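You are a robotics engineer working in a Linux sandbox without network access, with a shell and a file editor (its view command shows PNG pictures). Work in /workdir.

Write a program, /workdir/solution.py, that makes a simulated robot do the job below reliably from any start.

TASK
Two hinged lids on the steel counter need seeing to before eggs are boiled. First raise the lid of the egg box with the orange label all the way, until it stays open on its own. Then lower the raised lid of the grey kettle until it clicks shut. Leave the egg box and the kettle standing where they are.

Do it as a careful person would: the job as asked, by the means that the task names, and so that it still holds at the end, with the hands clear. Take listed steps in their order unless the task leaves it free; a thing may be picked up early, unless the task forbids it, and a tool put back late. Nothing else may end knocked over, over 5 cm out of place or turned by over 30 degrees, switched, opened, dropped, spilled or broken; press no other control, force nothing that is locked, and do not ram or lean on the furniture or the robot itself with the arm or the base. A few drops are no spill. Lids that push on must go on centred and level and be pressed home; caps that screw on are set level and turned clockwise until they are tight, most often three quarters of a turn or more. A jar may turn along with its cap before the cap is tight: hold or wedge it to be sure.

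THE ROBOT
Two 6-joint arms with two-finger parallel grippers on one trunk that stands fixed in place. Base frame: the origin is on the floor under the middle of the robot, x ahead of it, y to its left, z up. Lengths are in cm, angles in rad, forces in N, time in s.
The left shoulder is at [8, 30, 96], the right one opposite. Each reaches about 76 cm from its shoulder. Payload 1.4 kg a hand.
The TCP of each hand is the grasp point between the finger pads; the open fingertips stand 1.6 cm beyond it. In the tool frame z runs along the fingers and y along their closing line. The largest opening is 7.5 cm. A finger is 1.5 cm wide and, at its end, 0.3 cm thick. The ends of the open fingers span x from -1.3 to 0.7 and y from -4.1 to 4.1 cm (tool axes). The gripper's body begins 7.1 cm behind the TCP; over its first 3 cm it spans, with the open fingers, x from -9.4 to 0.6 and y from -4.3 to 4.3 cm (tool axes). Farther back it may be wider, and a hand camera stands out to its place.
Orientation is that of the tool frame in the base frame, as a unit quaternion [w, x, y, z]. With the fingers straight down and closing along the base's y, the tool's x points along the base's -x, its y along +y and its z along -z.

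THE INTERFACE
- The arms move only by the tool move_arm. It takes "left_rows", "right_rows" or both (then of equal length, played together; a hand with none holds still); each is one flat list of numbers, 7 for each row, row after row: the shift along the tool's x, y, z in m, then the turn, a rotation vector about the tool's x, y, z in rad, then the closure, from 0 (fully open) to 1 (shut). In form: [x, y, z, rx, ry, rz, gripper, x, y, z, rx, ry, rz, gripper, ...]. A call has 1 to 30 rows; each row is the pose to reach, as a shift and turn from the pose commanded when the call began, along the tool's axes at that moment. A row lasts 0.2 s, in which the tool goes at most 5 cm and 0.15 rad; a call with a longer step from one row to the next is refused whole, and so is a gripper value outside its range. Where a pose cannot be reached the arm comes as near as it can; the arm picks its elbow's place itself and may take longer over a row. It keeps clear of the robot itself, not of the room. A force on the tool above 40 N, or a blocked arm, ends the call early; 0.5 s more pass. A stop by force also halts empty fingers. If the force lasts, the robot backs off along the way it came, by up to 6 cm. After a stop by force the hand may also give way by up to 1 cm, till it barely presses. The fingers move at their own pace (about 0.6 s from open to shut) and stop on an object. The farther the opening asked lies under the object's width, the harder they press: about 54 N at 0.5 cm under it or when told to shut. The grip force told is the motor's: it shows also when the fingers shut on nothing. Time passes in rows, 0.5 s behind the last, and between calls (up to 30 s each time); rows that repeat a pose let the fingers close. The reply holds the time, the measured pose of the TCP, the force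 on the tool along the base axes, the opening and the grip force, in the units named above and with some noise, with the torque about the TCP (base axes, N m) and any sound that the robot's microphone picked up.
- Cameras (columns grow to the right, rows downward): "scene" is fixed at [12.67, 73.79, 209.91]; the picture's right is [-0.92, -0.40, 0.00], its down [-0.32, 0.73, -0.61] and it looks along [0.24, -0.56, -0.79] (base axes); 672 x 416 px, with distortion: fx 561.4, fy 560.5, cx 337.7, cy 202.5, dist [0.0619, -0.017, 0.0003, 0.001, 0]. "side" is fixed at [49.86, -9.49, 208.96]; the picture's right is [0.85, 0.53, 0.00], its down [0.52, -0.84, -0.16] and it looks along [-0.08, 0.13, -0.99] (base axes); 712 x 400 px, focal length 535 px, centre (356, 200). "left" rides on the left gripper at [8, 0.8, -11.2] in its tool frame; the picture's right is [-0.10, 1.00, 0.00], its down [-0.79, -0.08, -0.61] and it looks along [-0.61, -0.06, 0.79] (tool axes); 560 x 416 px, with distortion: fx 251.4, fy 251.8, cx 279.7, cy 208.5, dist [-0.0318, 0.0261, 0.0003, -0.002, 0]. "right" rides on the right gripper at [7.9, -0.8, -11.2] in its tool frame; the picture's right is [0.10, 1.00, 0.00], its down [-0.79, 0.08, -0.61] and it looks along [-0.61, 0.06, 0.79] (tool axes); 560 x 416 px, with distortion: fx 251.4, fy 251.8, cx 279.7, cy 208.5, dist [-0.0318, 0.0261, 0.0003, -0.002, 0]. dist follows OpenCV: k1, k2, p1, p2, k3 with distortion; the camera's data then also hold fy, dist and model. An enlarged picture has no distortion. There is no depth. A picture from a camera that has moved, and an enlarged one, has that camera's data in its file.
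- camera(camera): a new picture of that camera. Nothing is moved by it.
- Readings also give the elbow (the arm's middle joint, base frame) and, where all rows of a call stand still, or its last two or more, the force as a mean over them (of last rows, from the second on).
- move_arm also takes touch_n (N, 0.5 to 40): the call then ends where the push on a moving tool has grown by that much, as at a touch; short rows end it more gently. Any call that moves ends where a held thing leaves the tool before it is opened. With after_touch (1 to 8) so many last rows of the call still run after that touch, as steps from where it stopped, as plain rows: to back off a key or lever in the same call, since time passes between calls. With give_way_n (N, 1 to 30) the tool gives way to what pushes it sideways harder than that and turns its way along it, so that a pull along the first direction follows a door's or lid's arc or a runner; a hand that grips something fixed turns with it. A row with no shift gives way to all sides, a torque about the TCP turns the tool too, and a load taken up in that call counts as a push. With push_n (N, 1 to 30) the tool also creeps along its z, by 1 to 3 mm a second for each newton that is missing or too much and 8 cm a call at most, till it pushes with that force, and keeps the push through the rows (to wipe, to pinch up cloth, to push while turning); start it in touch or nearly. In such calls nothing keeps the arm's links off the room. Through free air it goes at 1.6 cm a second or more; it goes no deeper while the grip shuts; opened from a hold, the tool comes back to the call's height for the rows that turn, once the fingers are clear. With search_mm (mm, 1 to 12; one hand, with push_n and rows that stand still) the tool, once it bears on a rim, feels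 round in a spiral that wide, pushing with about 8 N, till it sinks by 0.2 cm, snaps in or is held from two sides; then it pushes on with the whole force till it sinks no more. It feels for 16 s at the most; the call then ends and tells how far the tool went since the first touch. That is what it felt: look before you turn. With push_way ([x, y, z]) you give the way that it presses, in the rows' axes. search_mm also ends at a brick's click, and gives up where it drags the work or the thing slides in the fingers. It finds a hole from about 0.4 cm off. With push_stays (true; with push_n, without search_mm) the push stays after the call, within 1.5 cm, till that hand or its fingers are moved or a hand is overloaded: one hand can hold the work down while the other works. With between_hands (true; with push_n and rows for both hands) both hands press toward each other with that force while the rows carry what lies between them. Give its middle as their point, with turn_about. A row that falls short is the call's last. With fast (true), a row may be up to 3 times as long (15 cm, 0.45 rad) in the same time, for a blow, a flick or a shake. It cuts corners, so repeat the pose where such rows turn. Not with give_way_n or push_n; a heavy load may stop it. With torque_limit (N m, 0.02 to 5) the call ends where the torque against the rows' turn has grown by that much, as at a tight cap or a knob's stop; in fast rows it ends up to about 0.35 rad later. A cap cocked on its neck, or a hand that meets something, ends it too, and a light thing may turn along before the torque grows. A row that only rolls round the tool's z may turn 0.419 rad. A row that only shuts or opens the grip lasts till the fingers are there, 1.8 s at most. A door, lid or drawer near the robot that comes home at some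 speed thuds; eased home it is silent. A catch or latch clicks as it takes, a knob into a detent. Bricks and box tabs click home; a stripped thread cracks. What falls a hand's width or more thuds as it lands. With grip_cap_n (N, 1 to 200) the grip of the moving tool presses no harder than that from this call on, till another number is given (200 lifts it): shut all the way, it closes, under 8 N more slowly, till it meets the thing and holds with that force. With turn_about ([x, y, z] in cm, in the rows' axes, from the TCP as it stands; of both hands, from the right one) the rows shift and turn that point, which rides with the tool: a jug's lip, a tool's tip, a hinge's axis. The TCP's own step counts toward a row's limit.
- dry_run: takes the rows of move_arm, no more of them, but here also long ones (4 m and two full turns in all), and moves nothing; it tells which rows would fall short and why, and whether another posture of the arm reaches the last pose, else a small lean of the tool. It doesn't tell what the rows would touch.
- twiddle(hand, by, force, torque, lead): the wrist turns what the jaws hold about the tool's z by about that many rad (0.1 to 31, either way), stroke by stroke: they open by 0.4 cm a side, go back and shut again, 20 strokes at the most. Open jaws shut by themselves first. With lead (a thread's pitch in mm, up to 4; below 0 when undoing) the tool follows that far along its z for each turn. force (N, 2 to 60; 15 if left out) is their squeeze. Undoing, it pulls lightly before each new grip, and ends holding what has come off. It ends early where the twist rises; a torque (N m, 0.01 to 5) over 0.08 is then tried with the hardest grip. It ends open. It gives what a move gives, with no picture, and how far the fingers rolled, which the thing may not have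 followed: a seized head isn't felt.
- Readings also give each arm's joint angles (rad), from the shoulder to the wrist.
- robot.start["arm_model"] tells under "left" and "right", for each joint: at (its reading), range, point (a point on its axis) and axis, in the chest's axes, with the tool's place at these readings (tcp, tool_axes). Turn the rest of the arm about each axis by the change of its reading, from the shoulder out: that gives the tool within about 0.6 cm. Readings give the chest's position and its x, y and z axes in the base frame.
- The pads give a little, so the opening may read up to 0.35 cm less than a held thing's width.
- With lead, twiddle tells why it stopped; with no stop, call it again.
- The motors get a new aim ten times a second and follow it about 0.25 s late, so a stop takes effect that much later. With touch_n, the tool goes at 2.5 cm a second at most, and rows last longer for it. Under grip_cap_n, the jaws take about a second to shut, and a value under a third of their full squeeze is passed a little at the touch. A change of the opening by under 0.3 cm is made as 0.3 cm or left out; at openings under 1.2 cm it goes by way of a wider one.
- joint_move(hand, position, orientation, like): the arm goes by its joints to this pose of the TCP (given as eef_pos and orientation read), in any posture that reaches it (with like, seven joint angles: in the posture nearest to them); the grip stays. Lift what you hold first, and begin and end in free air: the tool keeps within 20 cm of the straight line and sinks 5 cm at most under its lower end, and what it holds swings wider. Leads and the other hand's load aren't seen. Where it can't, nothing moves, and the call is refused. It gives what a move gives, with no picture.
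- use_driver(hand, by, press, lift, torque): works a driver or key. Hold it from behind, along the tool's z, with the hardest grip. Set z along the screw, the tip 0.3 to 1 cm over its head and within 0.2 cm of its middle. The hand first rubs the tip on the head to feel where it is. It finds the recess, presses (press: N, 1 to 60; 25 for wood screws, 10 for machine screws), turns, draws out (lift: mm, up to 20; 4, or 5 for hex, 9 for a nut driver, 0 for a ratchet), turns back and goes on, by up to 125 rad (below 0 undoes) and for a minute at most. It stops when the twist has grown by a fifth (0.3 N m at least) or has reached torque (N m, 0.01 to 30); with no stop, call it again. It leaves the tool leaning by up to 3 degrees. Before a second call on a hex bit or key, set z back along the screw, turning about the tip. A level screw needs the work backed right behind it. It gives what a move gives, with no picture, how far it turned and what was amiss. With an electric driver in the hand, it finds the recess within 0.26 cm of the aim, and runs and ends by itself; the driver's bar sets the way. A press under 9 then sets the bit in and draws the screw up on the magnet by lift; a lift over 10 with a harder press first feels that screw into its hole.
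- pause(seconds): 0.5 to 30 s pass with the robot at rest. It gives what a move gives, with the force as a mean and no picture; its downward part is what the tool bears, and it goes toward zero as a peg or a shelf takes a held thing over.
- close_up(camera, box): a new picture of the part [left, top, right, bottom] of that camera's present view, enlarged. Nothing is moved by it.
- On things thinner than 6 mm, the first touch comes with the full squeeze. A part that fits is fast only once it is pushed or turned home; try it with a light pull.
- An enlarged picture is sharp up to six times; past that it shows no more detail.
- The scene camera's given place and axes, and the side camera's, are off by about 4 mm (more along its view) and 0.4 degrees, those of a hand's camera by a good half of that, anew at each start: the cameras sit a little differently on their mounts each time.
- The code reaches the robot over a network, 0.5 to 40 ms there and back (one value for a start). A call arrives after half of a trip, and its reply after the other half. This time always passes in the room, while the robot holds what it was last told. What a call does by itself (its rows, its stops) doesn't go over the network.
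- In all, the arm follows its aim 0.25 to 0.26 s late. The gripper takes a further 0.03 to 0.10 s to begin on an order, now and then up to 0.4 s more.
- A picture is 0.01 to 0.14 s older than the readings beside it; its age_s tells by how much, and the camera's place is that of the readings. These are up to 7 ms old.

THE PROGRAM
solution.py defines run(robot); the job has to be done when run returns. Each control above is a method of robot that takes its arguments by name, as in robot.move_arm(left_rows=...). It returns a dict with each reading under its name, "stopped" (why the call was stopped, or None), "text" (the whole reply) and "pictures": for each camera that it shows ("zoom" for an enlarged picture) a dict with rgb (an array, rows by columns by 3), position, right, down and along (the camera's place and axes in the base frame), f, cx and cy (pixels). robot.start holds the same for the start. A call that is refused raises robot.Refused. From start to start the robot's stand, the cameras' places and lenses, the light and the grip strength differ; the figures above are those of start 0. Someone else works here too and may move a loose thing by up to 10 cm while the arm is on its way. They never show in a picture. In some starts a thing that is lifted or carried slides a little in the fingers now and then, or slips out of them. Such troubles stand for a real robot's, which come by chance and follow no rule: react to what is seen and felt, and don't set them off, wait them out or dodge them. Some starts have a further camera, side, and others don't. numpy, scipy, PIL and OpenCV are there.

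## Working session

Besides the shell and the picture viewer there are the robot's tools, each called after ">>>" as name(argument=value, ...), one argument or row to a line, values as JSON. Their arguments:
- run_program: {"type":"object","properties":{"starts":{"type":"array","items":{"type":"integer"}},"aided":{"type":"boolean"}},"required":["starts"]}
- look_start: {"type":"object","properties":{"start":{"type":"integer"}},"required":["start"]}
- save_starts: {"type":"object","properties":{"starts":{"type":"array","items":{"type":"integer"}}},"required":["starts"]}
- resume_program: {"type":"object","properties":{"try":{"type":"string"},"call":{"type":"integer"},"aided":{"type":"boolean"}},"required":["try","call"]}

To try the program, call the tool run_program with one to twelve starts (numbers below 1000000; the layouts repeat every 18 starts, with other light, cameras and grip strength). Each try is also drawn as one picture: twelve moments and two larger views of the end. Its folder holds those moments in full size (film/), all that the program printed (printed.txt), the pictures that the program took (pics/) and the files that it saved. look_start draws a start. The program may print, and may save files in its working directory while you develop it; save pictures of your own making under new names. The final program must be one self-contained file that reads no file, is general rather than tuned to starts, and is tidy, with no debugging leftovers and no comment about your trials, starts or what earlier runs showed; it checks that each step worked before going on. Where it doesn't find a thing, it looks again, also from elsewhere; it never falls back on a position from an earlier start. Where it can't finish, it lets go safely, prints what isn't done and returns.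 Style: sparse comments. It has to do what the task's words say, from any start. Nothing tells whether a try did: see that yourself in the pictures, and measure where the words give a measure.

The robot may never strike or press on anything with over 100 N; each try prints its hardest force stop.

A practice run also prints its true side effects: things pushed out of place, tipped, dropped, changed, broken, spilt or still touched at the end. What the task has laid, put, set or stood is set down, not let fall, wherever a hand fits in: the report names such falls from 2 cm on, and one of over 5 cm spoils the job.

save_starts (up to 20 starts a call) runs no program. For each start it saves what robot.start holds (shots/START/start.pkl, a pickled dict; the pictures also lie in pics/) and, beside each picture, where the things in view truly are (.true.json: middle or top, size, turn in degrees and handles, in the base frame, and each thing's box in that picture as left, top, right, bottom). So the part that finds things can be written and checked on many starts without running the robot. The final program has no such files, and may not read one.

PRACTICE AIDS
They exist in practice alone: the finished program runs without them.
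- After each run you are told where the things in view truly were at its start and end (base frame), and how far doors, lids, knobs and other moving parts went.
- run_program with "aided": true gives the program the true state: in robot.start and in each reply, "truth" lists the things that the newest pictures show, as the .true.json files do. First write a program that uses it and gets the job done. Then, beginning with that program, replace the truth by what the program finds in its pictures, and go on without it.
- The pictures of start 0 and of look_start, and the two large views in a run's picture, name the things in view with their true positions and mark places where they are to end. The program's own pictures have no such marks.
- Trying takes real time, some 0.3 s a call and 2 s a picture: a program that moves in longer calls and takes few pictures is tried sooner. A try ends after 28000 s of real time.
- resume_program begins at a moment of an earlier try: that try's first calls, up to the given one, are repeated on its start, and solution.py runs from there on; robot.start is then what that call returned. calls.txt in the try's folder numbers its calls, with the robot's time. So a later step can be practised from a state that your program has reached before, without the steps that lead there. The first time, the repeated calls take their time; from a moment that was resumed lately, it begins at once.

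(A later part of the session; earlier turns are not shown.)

```bash
cd /workdir && md5sum solution.py dev/main.py && wc -l solution.py && ls runs | tail -15 && cat solution.py
```

```text
fd2e821d1d52e6f0a14482591402972d  solution.py
fd2e821d1d52e6f0a14482591402972d  dev/main.py
911 solution.py
023_start10
023_start11
023_start15
024_start2001
024_start2002
024_start2003
024_start2004
024_start2005
024_start2006
024_start2007
024_start2008
024_start2009
024_start2010
024_start2011
024_start2012
"""Raises the lid of the egg box, then lowers the lid of the kettle until it clicks.

Lengths are in cm and angles in degrees, except for joint angles and rotation vectors.
"""

import itertools

import cv2
import numpy as np
from scipy.ndimage import map_coordinates
from scipy.optimize import least_squares, minimize
from scipy.spatial import ConvexHull
from scipy.spatial.transform import Rotation

COUNTER = 91.0
SEARCH_X, SEARCH_Y = (30, 80), (-50, 50)
ATTEMPTS = 6
BOX, KETTLE = "egg box", "kettle"

# Both things have their origin on the counter, the hinge along x and the lid's free edge at +y.
BOX_HINGE = np.array([0, -5.3, 3.5])
BOX_OPEN = 150.0
LABEL_Z = 7.2
KETTLE_HINGE = np.array([0, -6.2, 19.9])
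KNOB = np.array([0, 1.3, 22.15])
KETTLE_OPEN = 82.0

# Points on the straight edge of one open finger, in the tool frame.
FINGER_TIP = np.array([0.6, 3.75, 1.6])
FINGER_EDGE = np.array([0.6, 4.2, -0.8])


class Hitch(Exception):
    """A step did not work out."""


# Geometry

def rot(vector):
    return Rotation.from_rotvec(vector).as_matrix()


def rotvec(matrix):
    return Rotation.from_matrix(matrix).as_rotvec()


def squared_up(axes):
    return Rotation.from_matrix(np.column_stack(axes)).as_matrix()


class Pose:
    def __init__(self, p=(0, 0, 0), R=np.eye(3)):
        self.p, self.R = np.array(p, float), R

    def __call__(self, points):
        return np.asarray(points, float) @ self.R.T + self.p

    def __matmul__(self, other):
        return Pose(self(other.p), self.R @ other.R)

    def inverse(self):
        return Pose(-self.p @ self.R, self.R.T)

    def shifted(self, by):
        return Pose(self.p + by, self.R)

    def toward(self, other, part):
        spin = rotvec(self.R.T @ other.R)
        return Pose(self.p + part * (other.p - self.p), self.R @ rot(part * spin))

    def gap(self, other):
        spin = rotvec(self.R.T @ other.R)
        return np.linalg.norm(other.p - self.p), np.degrees(np.linalg.norm(spin))

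    def near(self, other, distance, angle):
        return all(np.less(self.gap(other), (distance, angle)))


def turned(vector, about):
    R = rot(vector)
    return Pose(about - R @ about, R)


def hinged(hinge, angle):
    return turned([np.radians(angle), 0, 0], hinge)


def standing(x, y, yaw):
    return Pose((x, y, COUNTER), rot([0, 0, np.radians(yaw)]))


def grounded(pose):
    return standing(*pose.p[:2], np.degrees(np.arctan2(pose.R[1, 0], pose.R[0, 0])))


def placed(point, at, R):
    """The tool pose of orientation R that puts the tool's point at the given place."""
    return Pose(at - R @ point, R)


def aim(yaw, dip, roll):
    """A tool orientation; at roll 0 the camera hangs under the fingers."""
    return Rotation.from_euler("ZYZ", [yaw, 90 + dip, roll], degrees=True).as_matrix()


def best_fit(fits):
    return max(fits, key=lambda found: found[1], default=(None, 0.0))


def climb(score, steps, rounds):
    """The offset from zero at which the score peaks, and the score there."""
    simplex = np.vstack([np.zeros(len(steps)), np.diag(steps)])
    best = minimize(lambda v: -score(v), simplex[0], method="Nelder-Mead",
                    options=dict(initial_simplex=simplex, maxfev=rounds, xatol=0.01))
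    return best.x, -best.fun


# Shapes, each a list of convex parts given by their corners

def ring(radius, z, y=0.0, n=20):
    a = np.arange(n) * 2 * np.pi / n
    return np.column_stack([radius * np.cos(a), y + radius * np.sin(a), np.full(n, z)])


def ball(centre, radii):
    rings = [ring(np.sqrt(1 - z * z), z, n=8) for z in (-0.92, -0.4, 0.4, 0.92)]
    return np.vstack(rings) * 1.04 * np.array(radii) + centre


def block(xs, ys, zs):
    return np.array(list(itertools.product(xs, ys, zs)), float)


def finger(side):
    tip = block((-0.9, 0.6), (3.75, 4.1), (1.6,))
    root = np.vstack([block((-9.4, 0.6), (3.75,), (-7.1,)), block((-9.4, 0.6), (6.0,), (-6.8,))])
    return np.vstack([tip, root]) * (1, side, 1)


GRIPPER = [finger(1), finger(-1), block((-9.4, 1.0), (-5, 5), (-10, -7.1))]
HAND = GRIPPER + [block((6.5, 9.5), (-2, 2), (-13, -10)), block((-8, -1), (-3.5, 3.5), (-22, -10))]
HAND_POINTS = np.vstack([np.linspace(a, b, 5) for part in HAND
                         for a, b in itertools.combinations(part, 2)])

BOX_BASE = block((-7.8, 7.8), (-5.3, 5.3), (0, 3.4))
BOX_LID = np.vstack([block((-7.4, 7.4), (-5.1, 5.1), (3.5,)), block((-6.6, 6.6), (-4.3, 4.3), (7.2,))])


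class Fingertips:
    @staticmethod
    def layers(eye):
        tip = np.array([[0.41, 3.79, 1.6], [0.41, 4.12, 1.6], [-0.6, 3.79, 1.6],
                        [0.41, 3.79, -0.4], [0.41, 4.47, -0.4], [-1.6, 3.79, -0.4]])
        return [(tip, 1.0), (tip * (1, -1, 1), 1.0)]


class KettleShape:
    def __init__(self, lid):
        handle = [(0, -6.9, 17.9), (0, -10.25, 18.1), (0, -12.05, 16.5), (0, -12.65, 6.7),
                  (0, -11.4, 4.8), (0, -8.3, 3.8)]
        switch = block((9.7, 12.2), (-1.2, 1.2), (2, 2.6)) @ rot([0, 0, np.radians(210)]).T
        self.fittings = [np.vstack([ball(a, 1.13), ball(b, 1.13)]) for a, b in zip(handle, handle[1:])]
        self.fittings.append(switch)
        spout = np.array([[-3.3, 4.9, 19.6], [3.3, 4.9, 19.6], [-0.5, 7.8, 19.6], [0.5, 7.8, 19.6]])
        self.foot = np.vstack([ring(7.8, 0), ring(7.8, 1)])
        self.body = [np.vstack([ring(7.8, 1), ring(7.0, 10), ring(5.93, 19.6)]),
                     np.vstack([spout, [0, 6.05, 15.2]])]
        self.mouth = [ring(5.63, 19.6), spout - (0, 0.5, 0)]
        plug = np.minimum(ring(5.5, 19.33), (99, 3.75, 99))
        dome = np.minimum(np.vstack([ring(5.82, 19.9), ring(5.82, 20.2), ring(3.55, 20.7)]), (99, 4.25, 99))
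        stem = np.vstack([ring(0.5, z, KNOB[1], 6) for z in (20.5, KNOB[2])])
        self.lid = [np.maximum(hinged(KETTLE_HINGE, lid)(part), (-99, -99, 19.95))
                    for part in (np.vstack([plug, dome]), stem, ball(KNOB, (1.24, 1.24, 0.6)))]

    def parts(self):
        return self.fittings + self.body + self.lid

    def layers(self, eye):
        """The parts from back to front as seen from the eye, each with its darkness."""
        steep = eye[2] > 4 * np.hypot(*eye[:2])
        near = [steep or part.mean(0)[:2] @ eye[:2] >= 0 for part in self.fittings]
        groups = [([part for part, n in zip(self.fittings, near) if not n] + [self.foot], 1.0),
                  (self.body, 0.25),
                  (self.mouth if eye[2] > 19.6 else [], 0.8),
                  ([part for part, n in zip(self.fittings, near) if n] + self.lid, 1.0)]
        return [(part, darkness) for parts, darkness in groups for part in parts]


# Pictures

class View:
    def __init__(self, picture, hidden=()):
        self.rgb = np.asarray(picture["rgb"], np.float32)
        self.size = np.array(self.rgb.shape[1::-1])
        self.pose = Pose(picture["position"],
                         squared_up([picture["right"], picture["down"], picture["along"]]))
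        self.f = np.array([picture["f"], picture.get("fy", picture["f"])])
        self.centre = np.array([picture["cx"], picture["cy"]]) - 0.5
        self.dist = picture.get("dist")
        covered = self.paint([(part, 1) for part in hidden], Pose())
        self.clear = 1 - cv2.dilate(covered, np.ones((15, 15)))

    def pixel(self, points):
        d = (points - self.pose.p) @ self.pose.R
        x, y = np.moveaxis(np.clip(d[..., :2] / np.maximum(d[..., 2:], 0.5), -20, 20), -1, 0)
        if self.dist is not None:
            k1, k2, p1, p2, k3 = self.dist
            r = np.minimum(x * x + y * y, 2.2)
            gain = 1 + r * (k1 + r * (k2 + r * k3))
            gain += 2 * (p1 * np.clip(y, -2, 2) + p2 * np.clip(x, -2, 2))
            x, y = x * gain + p2 * r, y * gain + p1 * r
        return np.stack([x, y], -1) * self.f + self.centre

    def inside(self, pixels, margin=1):
        return ((pixels >= margin) & (pixels <= self.size - 1 - margin)).all(-1)

    def px_per_cm(self, point):
        return self.f[0] / np.linalg.norm(point - self.pose.p)

    def paint(self, layers, pose, scale=1, corner=0, size=None):
        image = np.zeros((self.size if size is None else size)[::-1], np.uint8)
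        if layers:
            pixels = (self.pixel(pose(np.vstack([part for part, _ in layers]))) + 0.5) * scale
            pixels = np.round(16 * (pixels - 0.5 - corner)).astype(np.int32)
            ends = np.cumsum([len(part) for part, _ in layers])
            for corners, (_, shade) in zip(np.split(pixels, ends), layers):
                cv2.fillConvexPoly(image, cv2.convexHull(corners), int(250 * shade), cv2.LINE_8, 4)
        return image.astype(np.float32) / 250


def sample(image, pixels):
    return map_coordinates(image, [pixels[..., 1], pixels[..., 0]], order=1, mode="nearest")


def blurred(image, sigma):
    return cv2.GaussianBlur(np.asarray(image, np.float32), (0, 0), sigma)


def standard(values):
    return (values - values.mean()) / (values.std() + 1e-6)


def peaks(scores, count, spread):
    """The indices (yaw, x, y) of the highest scores that lie apart."""
    scores = scores.copy()
    for _ in range(count):
        k, i, j = np.unravel_index(scores.argmax(), scores.shape)
        yield k, i, j
        yaws = np.arange(k - 1, k + 2) % len(scores)
        scores[yaws, max(0, i - spread):i + spread + 1, max(0, j - spread):j + spread + 1] = -1


# Seeing the egg box

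def orangeness(view):
    red, blue = view.rgb[..., 0], view.rgb[..., 2]
    return red - blue * np.clip(np.median(red + 1) / np.median(blue + 1), 0.75, 1.3)


def label_art(x, y, blur):
    """How orange the print is at these places on the lid."""
    def band(v, low, high):
        return (np.tanh((v - low) / (1.2 * blur)) - np.tanh((v - high) / (1.2 * blur))) / 2

    patches = [(1.0, -5.82, 5.82, 0.43, 3.61), (-0.9, -2.73, -0.06, 0.43, 2.6),
               (0.4, -2.47, -0.3, 0.5, 2.2), (-0.95, -4.89, -0.4, 2.96, 3.47),
               (0.55, 0.3, 4.8, -1.5, -0.45), (0.55, -4.4, -0.3, -1.5, -0.3)]
    return sum(w * band(x, x0, x1) * band(y, y0, y1) for w, x0, x1, y0, y1 in patches)


def label_guesses(view):
    """Where a shut egg box may stand, best first."""
    x, y = np.meshgrid(np.arange(*SEARCH_X, 0.5), np.arange(*SEARCH_Y, 0.5), indexing="ij")
    pixels = view.pixel(np.stack([x, y, np.full_like(x, COUNTER + LABEL_Z)], -1))
    flat = blurred(sample(orangeness(view), pixels) * view.inside(pixels), 0.8)
    u, v = np.mgrid[-8:8.1:0.5, -8:8.1:0.5]
    scores = []
    for yaw in np.radians(np.arange(0, 360, 10)):
        a, b = u * np.cos(yaw) + v * np.sin(yaw), v * np.cos(yaw) - u * np.sin(yaw)
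        area = (abs(a) < 7) & (abs(b) < 4.8)
        art = np.zeros_like(a)
        art[area] = standard(label_art(a[area], b[area], 0.5))
        match, mean, power = (cv2.filter2D(image, -1, kernel / area.sum())
                              for image, kernel in ((flat, art), (flat, area), (flat ** 2, area)))
        scores.append(match / np.sqrt(np.maximum(power - mean ** 2, 0) + 50))
    scores = np.array(scores)
    return [standing(x[i, j], y[i, j], 10 * k) for k, i, j in peaks(scores, 3, 6) if scores[k, i, j] > 0.45]


def fit_label(view, lid, firmness):
    """Refines the pose of the lid, whose tilt and height are held with that firmness."""
    orange, middle = orangeness(view), np.array([0, 1, LABEL_Z])
    up, level = lid.R[:, 2], lid(middle)
    for blur, step, margin in ((0.5, 0.5, 1.0), (0.25, 0.25, 0.7), (0.06, 0.1, 0.45)):
        points = block(np.arange(-5.82 - margin, 5.82 + margin, step),
                       np.arange(-3.61 - margin, 3.61 + margin, step), (LABEL_Z,))
        if blur < 0.2:
            points = points[(points[:, 1] > 0.1) | (points[:, 1] < -2.6)]
        shown = view.inside(view.pixel(lid(points)), 3)
        if shown.mean() < 0.25:
            return lid, 0.0
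        points = points[shown]
        art = standard(label_art(points[:, 0], points[:, 1], blur))
        image = blurred(orange, max(0.6, 0.6 * blur * view.px_per_cm(level)))

        def moved(v):
            return (lid @ turned((v[3:] - 1) / 10, middle)).shifted(v[:3] - 1)

        def seen(pose):
            return standard(sample(image, view.pixel(pose(points))))

        def misfit(v):
            pose = moved(v)
            return np.r_[(seen(pose) - art) * 10 / np.sqrt(len(art)),
                         firmness * (pose.R[:, 2] - up), firmness / 10 * (pose(middle) - level) @ up]

        lid = moved(least_squares(misfit, np.ones(6), diff_step=0.01, max_nfev=25).x)
    return lid, float(np.mean(seen(lid) * art))


def box_lid_angle(view, box):
    """The lid angle whose outline best fits the pale green card, and how well it fits."""
    red, green, blue = np.moveaxis(np.log(blurred(view.rgb, 2) + 5), -1, 0)
    tint = green - (red + blue) / 2
    tint -= np.median(tint[view.clear > 0])
    card = np.exp(-((tint - 0.11) / 0.06) ** 2)
    angles = np.arange(0, 161, 5)
    outlines = [view.paint([(BOX_LID, 1)], box @ hinged(BOX_HINGE, a)) for a in angles]
    swept = (np.max(outlines, 0) > 0) & (view.clear > 0)
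    if swept.sum() < 500:
        return 0, 0.0
    fits = [np.mean(standard(outline[swept]) * standard(card[swept])) for outline in outlines]
    return angles[np.argmax(fits)], max(fits)


# Seeing the kettle

class Edges:
    """Scores how well the edges of a picture follow those of a dark shape."""

    def __init__(self, view, scale, blur=1.0):
        self.view, self.scale = view, scale
        grey, self.clear = (cv2.resize(image, None, fx=scale, fy=scale, interpolation=cv2.INTER_AREA)
                            for image in (np.log(view.rgb.mean(2) + 12), view.clear))
        gy, gx = np.gradient(blurred(grey, blur))
        weight = self.clear / (np.hypot(gx, gy) + 0.05 / blur)
        self.flux = np.gradient(gx * weight, axis=1) + np.gradient(gy * weight, axis=0)
        self.flux[[0, -1]] = self.flux[:, [0, -1]] = 0

    @staticmethod
    def window(image, corner, size):
        shift = np.float32([[1, 0, -corner[0]], [0, 1, -corner[1]]])
        return cv2.warpAffine(image, shift, tuple(map(int, size)), flags=cv2.INTER_NEAREST)

    def match(self, shape, pose, reach=0):
        """The length of outline matched at each shift of up to `reach` pixels, and its whole length."""
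        layers = shape.layers(pose.inverse()(self.view.pose.p))
        pixels = self.view.pixel(pose(np.vstack([part for part, _ in layers]))) * self.scale
        limit = np.array(self.flux.shape[::-1]) + 20
        corner = np.clip(np.floor(pixels.min(0)) - 3, -20, limit).astype(int)
        size = np.clip(np.ceil(pixels.max(0)) + 4, -20, limit).astype(int) - corner
        if size.min() < 8:
            return np.zeros((2 * reach + 1, 2 * reach + 1), np.float32).squeeze(), 1.0
< truncated lines 383-581 >
...r(goal, within, 2.5):
                break
            self.play([pose.toward(goal, 0.8) if i else goal], pace)
        if not self.pose().near(goal, 2.5, 12):
            raise Hitch(f"the {self.side} hand did not get to its goal")

    def grip(self, closure, **options):
        self.closure = closure
        self.play([self.pose()] * 8, **options)

    def sweep(self, start, vias):
        """The tool's poses as the joints go through these angles."""
        poses = []
        for end in vias:
            count = int(abs(end - start).max() / 0.1) + 2
            poses += [self.forward(joints)[0] for joints in np.linspace(start, end, count)[1:]]
            start = end
        return poses

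    def swing(self, vias):
        poses = self.sweep(self.joints(), vias)
        self.play([Pose(pose.p + self.shift, self.turn @ pose.R) for pose in poses], 4.0)

    def way_out(self, joints):
        """The postures from the folded arm to these joint angles."""
        return [np.r_[joints[0], self.FOLDED], np.r_[joints[0], self.FOLDED[:2], joints[3:]], joints]

    def travel(self, goal):
        joints, _ = self.solve(goal)
        self.out = True
        self.swing([np.r_[self.joints()[0], self.FOLDED]] + self.way_out(joints))
        self.reach(goal, 1.0, 2)

    def survey(self, turn):
        """A view of the counter from high above its edge."""
        turns = [turn] if self.out else [0, turn]
        self.out = True
        self.forget_error()
        self.swing([np.r_[first, self.RAISED] for first in turns])
        return self.look()

    def back_off(self):
        """Lets go and backs out along the fingers, rising clear of low things."""
        if self.closure:
            self.grip(0.0)
        back = self.pose() @ Pose((0, 0, -7))
        self.play([back, back.shifted((0, 0, np.clip(COUNTER + 18 - back.p[2], 0, 9)))], 1.5)

    def fold(self):
        if self.out:
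            self.swing(self.way_out(self.joints())[1::-1] + [np.r_[0, self.FOLDED]])
            self.out = False


# Ways to come at the lids

class Way:
    """Tool poses for one arm that comes in along a thing's hinge, from one end or the other."""

    def __init__(self, arm, thing, end, yaw, dip):
        self.arm, self.thing, self.end, self.yaw, self.dip = arm, thing, end, yaw, dip

    def in_room(self, pose):
        mirror = np.diag([self.end, 1, 1])
        return self.thing @ Pose(mirror @ pose.p, mirror @ pose.R @ np.diag([1, self.end, 1]))

    def cost(self, obstacles):
        """Grows as the arm nears its limits and the hand nears other things."""
        poses, joints = self.key_poses(), None
        cost = (abs(self.yaw - self.YAWS[0]) + abs(self.dip - self.DIPS[0])) / 20
        for pose in list(poses):
            first = joints is None
            joints, miss = self.arm.solve(pose, joints)
            if miss > 5:
                return np.inf
            room = np.minimum(joints - self.arm.limits[:, 0], self.arm.limits[:, 1] - joints)
            stretch = max(0.9 - joints[2], 0)
            cost += 5 * miss + 8 * np.maximum(0.2 - room, 0).sum() + 6 * stretch
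            if first:
                folded, *vias = self.arm.way_out(joints)
                poses += self.arm.sweep(folded, vias)[::3]
        points = np.vstack([pose(HAND_POINTS) for pose in poses])
        gaps = [(points @ planes[:, :3].T + planes[:, 3]).max(1).min() for planes in obstacles]
        return cost + 2 * (2 - min([2, *gaps])) ** 2

    @classmethod
    def best(cls, arms, thing, obstacles):
        obstacles = [ConvexHull(part).equations for part in obstacles]
        ways = [cls(arm, thing, *choice) for arm in arms
                for choice in itertools.product((1, -1), cls.YAWS, cls.DIPS)]
        costs = [way.cost(obstacles) for way in ways]
        if min(costs) > 40:
            raise Hitch("no arm can get at it")
        return ways[np.argmin(costs)]


class BoxWay(Way):
    YAWS, DIPS = (-3,), (25, 18, 33, 42)

    def at(self, point, place):
        return self.in_room(placed(point, place, aim(self.yaw, self.dip, -90)))

    def lookout(self, y=3):
        return self.at(FINGER_TIP, np.array([-10, y, 15]))

    def tab(self, angle, out=5.25, under=0.0):
        """The lower finger's edge under the tab of the lid at that angle."""
        sink = 1.5 * np.tan(np.radians(self.dip))
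        return self.at(FINGER_TIP, hinged(BOX_HINGE, angle)((-0.5, out, 3.7 - under)) - (0, 0, sink))

    def rim(self, angle):
        """The same edge across the side rim of the lid at that angle."""
        return self.at(FINGER_EDGE, hinged(BOX_HINGE, angle)((-7.5, 3.2, 3.5)))

    def key_poses(self):
        return [self.lookout(), self.tab(0, 7, 0.9), self.tab(30), self.tab(60),
                self.rim(50), self.rim(135), self.lookout(-7)]


class KettleWay(Way):
    YAWS, DIPS = (-10, -25, 5, -40, 20), (12, 5, 22)

    def knob(self, angle, back=0.0):
        """The fingers round the knob of the lid at that angle, or that far short of it."""
        grip = placed(np.array([0, 0, 0.6 + back]), KNOB, aim(self.yaw, self.dip, 0))
        return self.in_room(hinged(KETTLE_HINGE, angle) @ grip)

    def lookout(self, angle, back):
        """Short of the knob and high enough for the camera to see the kettle's mouth."""
        return self.knob(angle, back).shifted((0, 0, max(self.yaw + 10, 0) * back / 50))

    def key_poses(self):
        return [self.lookout(KETTLE_OPEN, 13), self.knob(KETTLE_OPEN), self.knob(40), self.knob(0),
                self.lookout(0, 9)]


# The job

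class Job:
    def __init__(self, robot):
        self.robot = robot
        self.arms = [Arm(robot, side) for side in ("left", "right")]
        self.cameras = [name for name in ("side", "scene") if name in robot.start["pictures"]]
        self.places = {BOX: None, KETTLE: None}
        self.lost = {BOX, KETTLE}
        self.box_lid, self.kettle_lid = 0.0, KETTLE_OPEN

    def fixed_views(self):
        return (View(self.robot.camera(camera=name)["pictures"][name]) for name in self.cameras)

    def take_in(self, names, views, by_hand=False):
        """Notes where the views show these things."""
        names = set(names)
        for view in views:
            for name in sorted(names):
                place = (spot_box(view, by_hand) if name == BOX
                         else spot_kettle(view, by_hand, self.kettle_lid))
                if place is not None:
                    self.places[name] = place
                    self.lost.discard(name)
                    names.discard(name)
            if not names:
                break

    def find(self, *names):
        """Looks with the fixed cameras, then with the hands for what is still lost."""
        self.take_in(names, self.fixed_views())
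        for arm in self.arms:
            for turn in (0.4, 0.7, 0.1):
                if self.lost.intersection(names):
                    self.take_in(self.lost.intersection(names), [arm.survey(turn)], by_hand=True)
            arm.fold()
            arm.forget_error()
        if self.places[names[0]] is None:
            raise Hitch(f"the {names[0]} was not found")

    def confirm(self, name, arm, seen, fits, slack):
        """Lines the hand up with a thing as seen; one that is missing or has moved ends the attempt."""
        if not fits:
            self.lost.add(name)
            raise Hitch(f"the {name} is not where it was")
        if not arm.register(seen, self.places[name], slack, 15):
            self.places[name] = grounded(seen)
            raise Hitch(f"the {name} has moved")

    def check_unmoved(self, name):
        before = self.places[name]
        self.take_in([name], self.fixed_views())
        if before is not None and not before.near(self.places[name], 3.5, 20):
            raise Hitch(f"the {name} has moved")

    def track_box(self, arm, slack, lifted_to=0):
        """Lines the hand up with the label, whose tilt gives the angle of a lid once lifted."""
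        box, view = self.places[BOX], arm.look()
        guesses = [box @ hinged(BOX_HINGE, angle) for angle in {self.box_lid, lifted_to}]
        lid, fit = best_fit(fit_label(view, guess, 1) for guess in guesses)
        if fit < 0.9:
            lid, fit = best_fit([(lid, fit)] + [fit_label(view, guess, 1) for guess in label_guesses(view)])
        if fit > 0.85 and (lifted_to or self.box_lid):
            angle = np.degrees(rotvec(box.R.T @ lid.R)[0])
            self.box_lid = angle if angle > 3 else 0.0
        self.confirm(BOX, arm, lid @ hinged(BOX_HINGE, -self.box_lid), fit > 0.85, slack)

    def lift_tab(self, way):
        """Sets a finger under the tab and lifts until the lid is at 60 degrees or stays behind."""
        arm = way.arm
        for out, under, within, pace in ((7.2, -4, 0.4, 1.5), (6.8, 0.8, 0.2, 0.8), (5.8, 0.8, 0.15, 0.25)):
            arm.reach(way.tab(self.box_lid, out, under), within, 3, pace)
            self.track_box(arm, 2.0)
        goal = self.box_lid
        for out, under in ((5.5, 0.8), (5.35, 0.7), (5.3, 0.35), (5.25, 0)):
            arm.play([way.tab(goal, out, under)], 0.15)
        for step in (2, 3, 4, 4, 4, 4):
            if goal < 58 and self.box_lid > goal - 7:
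                for _ in range(4):
                    goal += step
                    arm.play([way.tab(goal)], 0.2)
                self.track_box(arm, 2.0, goal)
        arm.play([way.tab(goal, 7.0, 1.0)], 0.5)

    def push_rim(self, way):
        """Carries the half raised lid over by its side rim."""
        arm, start = way.arm, self.box_lid - 15
        arm.reach(way.rim(start), 0.4)
        self.box_lid = BOX_OPEN
        for angles in np.array_split(np.linspace(start, BOX_OPEN - 12, 13)[1:], 3):
            arm.play([way.rim(angle) for angle in angles], 1.0)
            arm.reach(way.rim(angles[-1]), 0.4, 2)
        arm.play([arm.pose().shifted((0, 0, 5))], 2.0)

    def box_is_open(self, way):
        """Looks at the lid with the hand off it. Past 115 degrees it only rests fully open."""
        way.arm.reach(way.lookout(-7), 0.8, 2)
        angle, fit = 0, 0.0
        for view in itertools.chain([way.arm.look()], self.fixed_views()):
            angle, fit = best_fit([(angle, fit), box_lid_angle(view, self.places[BOX])])
            if fit > 0.65:
                break
        if fit < 0.4:
            raise Hitch("the lid of the egg box could not be made out")
        self.box_lid = BOX_OPEN if angle >= 115 else float(angle)
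        return self.box_lid == BOX_OPEN

    def open_box(self):
        if not self.box_lid:
            self.find(BOX, KETTLE)
        kettle = self.places[KETTLE]
        obstacles = [kettle(part) for part in KettleShape(KETTLE_OPEN).parts()] if kettle else []
        way = BoxWay.best(self.arms, self.places[BOX], obstacles)
        way.arm.travel(way.lookout())
        self.check_unmoved(KETTLE)
        if self.box_lid == BOX_OPEN:
            if self.box_is_open(way):
                return
            way.arm.reach(way.lookout(), 0.8, 2)
        if self.box_lid < 75:
            self.track_box(way.arm, 4.5)
        for _ in range(3):
            if self.box_lid < 50:
                self.lift_tab(way)
        if self.box_lid < 50:
            raise Hitch("the finger lost the tab of the lid")
        self.push_rim(way)
        if not self.box_is_open(way):
            raise Hitch("the lid of the egg box did not stay open")

    def track_kettle(self, arm, slack):
        """Lines the hand up with the kettle and measures the angle of its lid."""
        view = arm.look()
        edges = Edges(view, 0.7, 1.2)
        fits = [(shape, *fit_kettle(view, shape, self.places[KETTLE], 3 * slack))
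                for shape in (KettleShape(0), KettleShape(KETTLE_OPEN))]
        _, seen, fit = max(fits, key=lambda found: edges.support(*found[:2]))
        self.confirm(KETTLE, arm, seen, fit > 0.5, slack)
        self.kettle_lid = max(range(0, 90, 2), key=lambda lid: edges.support(KettleShape(lid), seen))

    def take_knob(self, way):
        arm = way.arm
        arm.reach(way.lookout(self.kettle_lid, 13), 2.0, 1)
        for back in (8, 4):
            angle = self.kettle_lid
            arm.reach(way.lookout(angle, back), 0.3, 3, 1.0)
            self.track_kettle(arm, 2.5)
            if abs(self.kettle_lid - angle) > 10:
                raise Hitch("the lid of the kettle has moved")
        arm.reach(way.knob(self.kettle_lid), 0.2, 3, 0.5)
        arm.clicked = False
        arm.grip(1.0, grip_cap_n=4)
        if arm.opening() < 1.2:
            raise Hitch("the fingers missed the knob")

    def lower_knob(self, way):
        """Follows the lid's arc until it clicks, uncorrected so that the arm yields to the hinge."""
        arm, angle = way.arm, self.kettle_lid
        for lower in (min(angle, 10), 2, -2, -6, -10):
            if lower < angle and not arm.clicked:
                arc = np.linspace(angle, lower, int((angle - lower) / 3) + 2)
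                arm.play([way.knob(a) for a in arc[1:]], 0.5, way.knob(angle))
                angle = lower
        self.kettle_lid = 0
        arm.grip(0.0)
        arm.play([way.knob(0, 4).shifted((0, 0, 0.3)), way.lookout(0, 11)], 1.0)

    def shut_kettle(self):
        self.find(KETTLE)
        box = self.places[BOX]
        obstacles = [box(BOX_BASE), (box @ hinged(BOX_HINGE, BOX_OPEN))(BOX_LID)]
        way = KettleWay.best(self.arms, self.places[KETTLE], obstacles)
        way.arm.travel(way.lookout(self.kettle_lid, 13))
        self.track_kettle(way.arm, 4.5)
        if self.kettle_lid > 2:
            self.take_knob(way)
            self.lower_knob(way)
            self.track_kettle(way.arm, 3.5)
            if self.kettle_lid > (6 if way.arm.clicked else 2):
                raise Hitch("the lid of the kettle is not shut")

    def clear_hands(self, back_off):
        for arm in self.arms:
            for _ in range(3):
                try:
                    if arm.out and back_off:
                        arm.back_off()
                    arm.fold()
                    break
                except (Hitch, self.robot.Refused) as hitch:
                    print(f"While clearing the hands: {hitch}")
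                    back_off = True

    def attempt(self, step):
        """Runs a step until it works out, and tells whether it did."""
        for _ in range(ATTEMPTS):
            try:
                step()
                self.clear_hands(back_off=False)
                return True
            except (Hitch, self.robot.Refused) as hitch:
                print(f"Backing off: {hitch}.")
                self.clear_hands(back_off=True)
        return False


def run(robot):
    job = Job(robot)
    if not job.attempt(job.open_box):
        print("Not done: the egg box is not open and the kettle is not shut.")
    elif not job.attempt(job.shut_kettle):
        print("Not done: the kettle is not shut.")
    else:
        print("Done: the egg box is open and the kettle is shut.")
```

```bash
cd /workdir && ls runs/024_start2001 runs/024_start2001/film 2>/dev/null; cat runs/024_start2001/printed.txt
```

```text
runs/024_start2001:
calls.txt
film
film.png
pics
printed.txt
solution.py

runs/024_start2001/film:
00_0s.png
01_15s.png
02_20s.png
03_31s.png
04_42s.png
05_53s.png
06_58s.png
07_73s.png
08_86s.png
09_101s.png
10_106s.png
11_119s.png
Done: the egg box is open and the kettle is shut.
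```

View /workdir/runs/024_start2001/film.png

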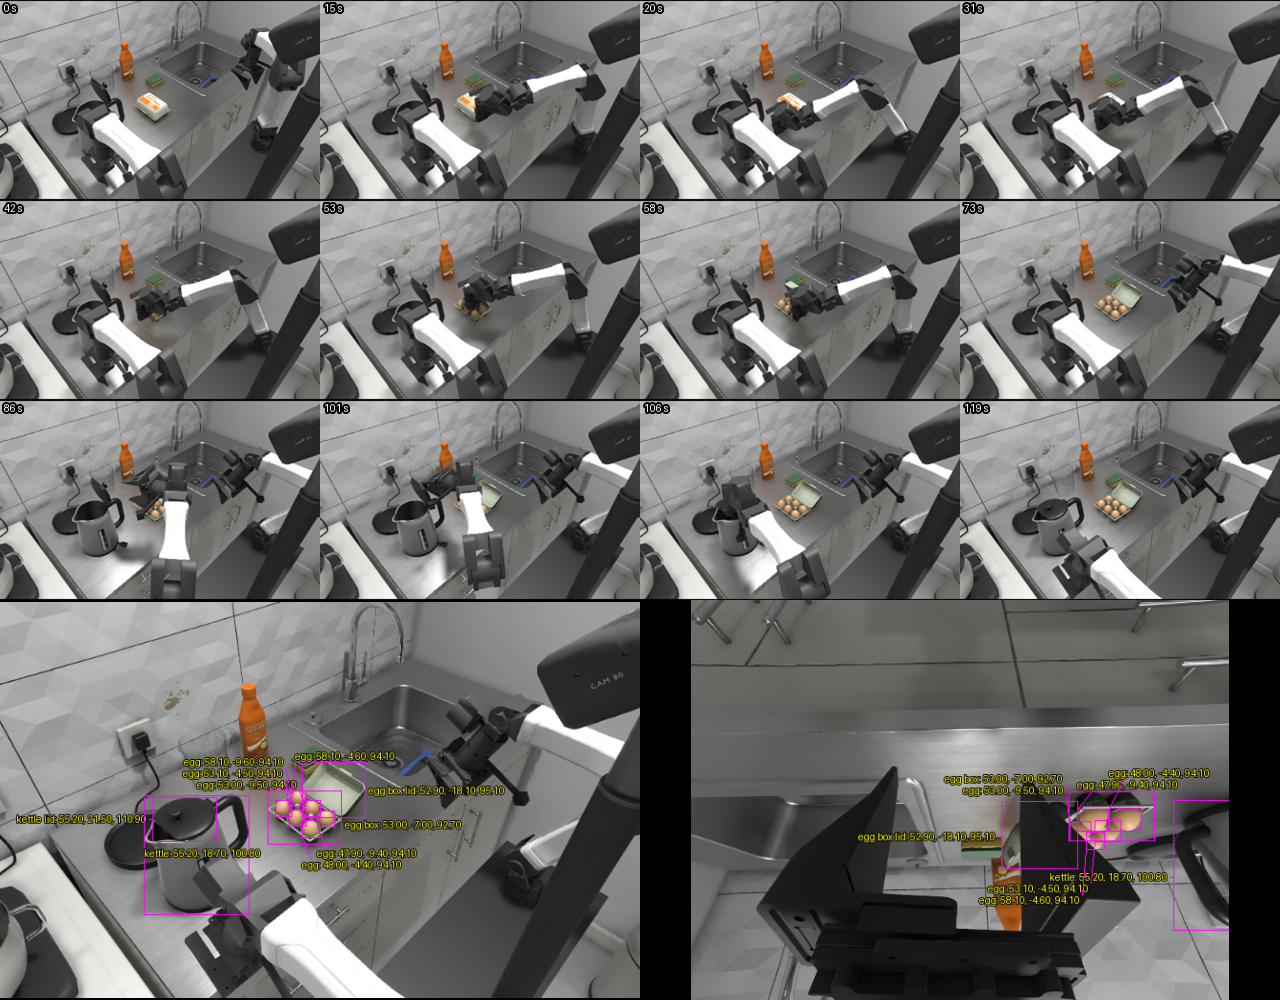

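```bash
cd /workdir && sed -n 380,585p solution.py
```

```text
def kettle_guesses(view, shape):
    """Where the kettle may stand, from a sweep over the counter in tiles."""
    edges = Edges(view, 2 / view.px_per_cm(np.array([55, 0, COUNTER + 14])), 1.2)
    x, y = np.meshgrid(np.arange(*SEARCH_X, 1.0), np.arange(*SEARCH_Y, 1.0), indexing="ij")
    tops = np.stack([x, y, np.full_like(x, COUNTER + 18)], -1)
    scores = np.zeros((18,) + x.shape)
    for i, j in itertools.product(range(0, x.shape[0], 10), range(0, x.shape[1], 10)):
        tile = tops[i:i + 10, j:j + 10]
        middle = tile.mean((0, 1))
        if view.inside(view.pixel(middle), -30):
            shifts = (view.pixel(tile) - view.pixel(middle)) * edges.scale
            reach = int(abs(shifts).max()) + 1
            for k in range(18):
                around = edges.score(shape, standing(*middle[:2], 20 * k), reach)
                scores[k, i:i + 10, j:j + 10] = sample(around, shifts + reach)
    return [standing(x[i, j], y[i, j], 20 * k) for k, i, j in peaks(scores, 4, 3)]


def fit_standing_kettle(view, shape, kettle):
    edges = Edges(view, min(1.0, 5 / view.px_per_cm(kettle.p)))

    def moved(v):
        return kettle @ Pose((v[0], v[1], 0), rot([0, 0, v[2] / 10]))

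    best, score = climb(lambda v: edges.score(shape, moved(v)), (0.7, 0.7, 1.5), 80)
    return moved(best), score


def fit_kettle(view, shape, kettle, slack):
    """Refines the whole pose of the kettle in a hand's picture, some `slack` degrees off at most."""
    edges = Edges(view, 0.35, 1.2)
    reach = int(np.radians(slack) * view.f[0] * edges.scale)
    scores = edges.score(shape, kettle, reach)
    down, right = (np.array(np.unravel_index(scores.argmax(), scores.shape)) - reach) / edges.scale
    middle = np.array([0, -6, 20])
    d = view.pose.inverse()(kettle(middle))
    kettle = first = kettle.shifted(view.pose.R @ (np.array([right, down, 0]) * d[2] / view.f[0]))
    ray = d / np.linalg.norm(d)
    across = np.cross(ray, (0, 1, 0))
    axes = view.pose.R @ np.column_stack([across, np.cross(ray, across), 3 * ray])

    def moved(v):
        return (kettle @ turned(v[3:] / 8, middle)).shifted(axes @ v[:3])

    def merit(v):
        pose = moved(v)
        return edges.score(shape, pose) - 0.03 * (first.gap(pose)[1] / slack) ** 2

    for scale, step in ((0.2, 0.6), (0.35, 0.4), (0.7, 0.2), (0.7, -0.2)):
        edges = Edges(view, scale, 1.2)
        best, score = climb(merit, np.full(6, step), 250)
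        kettle = moved(best)
    return kettle, score


def mount_error(view, tool):
    """How far the open fingertips show from where the camera's data put them, in tool axes."""
    error = np.zeros(3)
    for blur, step in ((2.5, 0.15), (1.0, 0.08)):
        edges = Edges(view, 1, blur)
        more, score = climb(lambda v: edges.score(Fingertips, tool @ Pose(error + v)), [step] * 3, 80)
        error += more
    return error if score > 0.5 and np.linalg.norm(error) < 1.2 else np.zeros(3)


def spot_box(view, by_hand):
    """Where the shut egg box stands, or None."""
    box, fit = best_fit(fit_label(view, guess, 4 if by_hand else 30) for guess in label_guesses(view))
    return grounded(box) if fit > 0.83 and grounded(box).near(box, 5, 12) else None


def spot_kettle(view, by_hand, lid):
    """Where the kettle stands, or None unless one place clearly fits best."""
    shape = KettleShape(lid)
    fits = [fit_kettle(view, shape, guess, 10) if by_hand else fit_standing_kettle(view, shape, guess)
            for guess in kettle_guesses(view, shape)]
    kettle, fit = best_fit(fits)
    rival = max([score for other, score in fits if not other.near(kettle, 5, 30)], default=0)
    return grounded(kettle) if fit > max(0.6 if by_hand else 0.42, rival + 0.1) else None


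# The arms

class Arm:
    # Postures of all joints but the first, which turns the arm about the vertical.
    FOLDED = np.array([-0.45, 2.0, 1.2, 1.57, 0.0])
    RAISED = np.array([-0.1, 0.8, 1.45, 1.57, -1.95])

    def __init__(self, robot, side):
        self.robot, self.side, self.reply = robot, side, robot.start
        model = robot.start["arm_model"][side]
        chest = Pose(robot.start["chest position"], squared_up(robot.start["chest axes"]))
        self.used = np.ptp(model["range"], axis=1) > 0
        self.zero, self.limits, points, axes = (np.array(model[key], float)[self.used]
                                                for key in ("at", "range", "point", "axis"))
        self.points = chest(points)
        self.axes = axes @ chest.R.T / np.linalg.norm(axes, axis=1, keepdims=True)
        self.tool = chest @ Pose(model["tcp"], squared_up(model["tool_axes"]))
        self.mount = mount_error(View(robot.start["pictures"][side]), self.reading())
        self.closure, self.clicked, self.out = 0.0, False, False
        self.forget_error()

    def forward(self, joints):
        """The tool's pose at these joint angles, and its Jacobian."""
        link, points, axes = Pose(), [], []
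        for point, axis, angle in zip(self.points, self.axes, joints - self.zero):
            points.append(link(point))
            axes.append(link.R @ axis)
            link = link @ turned(axis * angle, point)
        tool = link @ self.tool
        return tool, np.vstack([np.cross(axes, tool.p - points).T, 20 * np.transpose(axes)])

    def solve(self, goal, joints=None):
        """The joint angles that come nearest to the pose, and what they miss it by."""
        if joints is None:
            ahead = goal.p - self.points[0]
            joints = np.array([self.axes[0, 2] * np.arctan2(ahead[1], ahead[0]), 0.4, 1.8, 0, 1.57, 0])
        for _ in range(40):
            tool, jacobian = self.forward(joints)
            miss = np.r_[goal.p - tool.p, 20 * rotvec(goal.R @ tool.R.T)]
            if np.linalg.norm(miss) < 0.05:
                break
            step = np.linalg.solve(jacobian.T @ jacobian + 2 * np.eye(6), jacobian.T @ miss)
            joints = np.clip(joints + step * min(1, 0.4 / abs(step).max()), *self.limits.T)
        return joints, np.linalg.norm(miss)

    def joints(self):
        return np.array(self.reply[self.side + "_joint angles"])[self.used]

    def opening(self):
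        return self.reply[self.side + "_grip_width"]

    def reading(self):
        w, x, y, z = self.reply[self.side + "_orientation"]
        return Pose(self.reply[self.side + "_eef_pos"], Rotation.from_quat([x, y, z, w]).as_matrix())

    def forget_error(self):
        self.shift, self.turn = np.zeros(3), np.eye(3)

    def pose(self):
        """The reading, corrected by what the hand's camera has shown."""
        reading = self.reading()
        return Pose(reading.p + self.shift, self.turn @ reading.R)

    def register(self, seen, known, slack, turn_slack):
        """Corrects the hand's pose so that the thing seen lies where it is known to be."""
        pose, reading = known @ seen.inverse() @ self.pose(), self.reading()
        if not pose.near(self.pose(), slack, turn_slack):
            return False
        self.shift, self.turn = pose.p - reading.p, pose.R @ reading.R.T
        return True

    def look(self):
        picture = self.robot.camera(camera=self.side)["pictures"][self.side]
        tool = self.reading() @ Pose(self.mount)
        view = View(picture, [tool(part) for part in GRIPPER])
        view.pose = self.pose() @ tool.inverse() @ view.pose
        return view

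    def play(self, path, pace=3.0, origin=None, **options):
        """Moves by the steps that lead from the origin, or the present pose, through the path."""
        rows = [origin or self.pose()]
        for pose in path:
            start = rows[-1]
            distance, angle = start.gap(pose)
            count = int(max(distance / pace, angle / 7)) + 1
            rows += [start.toward(pose, (i + 1) / count) for i in range(count)]
        rows = [Pose(row.p, self.turn.T @ row.R) for row in rows]
        for first in range(0, len(rows) - 1, 24):
            steps = [rows[first].inverse() @ row for row in rows[first + 1:first + 25]]
            flat = [float(n) for step in steps for n in (*step.p / 100, *rotvec(step.R), self.closure)]
            self.reply = self.robot.move_arm(**{self.side + "_rows": flat}, **options)
            self.clicked |= "click" in str(self.reply.get("heard"))
            if self.reply["stopped"]:
                raise Hitch(f"the {self.side} arm was stopped: {self.reply['stopped']}")

    def reach(self, goal, within=0.3, tries=3, pace=2.0):
        """Goes to the pose, making up for the lag of the soft joints."""
        for i in range(tries):
            pose = self.pose()
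            if pose.near(goal, within, 2.5):
                break
            self.play([pose.toward(goal, 0.8) if i else goal], pace)
        if not self.pose().near(goal, 2.5, 12):
            raise Hitch(f"the {self.side} hand did not get to its goal")

    def grip(self, closure, **options):
        self.closure = closure
        self.play([self.pose()] * 8, **options)

    def sweep(self, start, vias):
        """The tool's poses as the joints go through these angles."""
        poses = []
        for end in vias:
            count = int(abs(end - start).max() / 0.1) + 2
            poses += [self.forward(joints)[0] for joints in np.linspace(start, end, count)[1:]]
            start = end
        return poses

    def swing(self, vias):
        poses = self.sweep(self.joints(), vias)
        self.play([Pose(pose.p + self.shift, self.turn @ pose.R) for pose in poses], 4.0)

    def way_out(self, joints):
```

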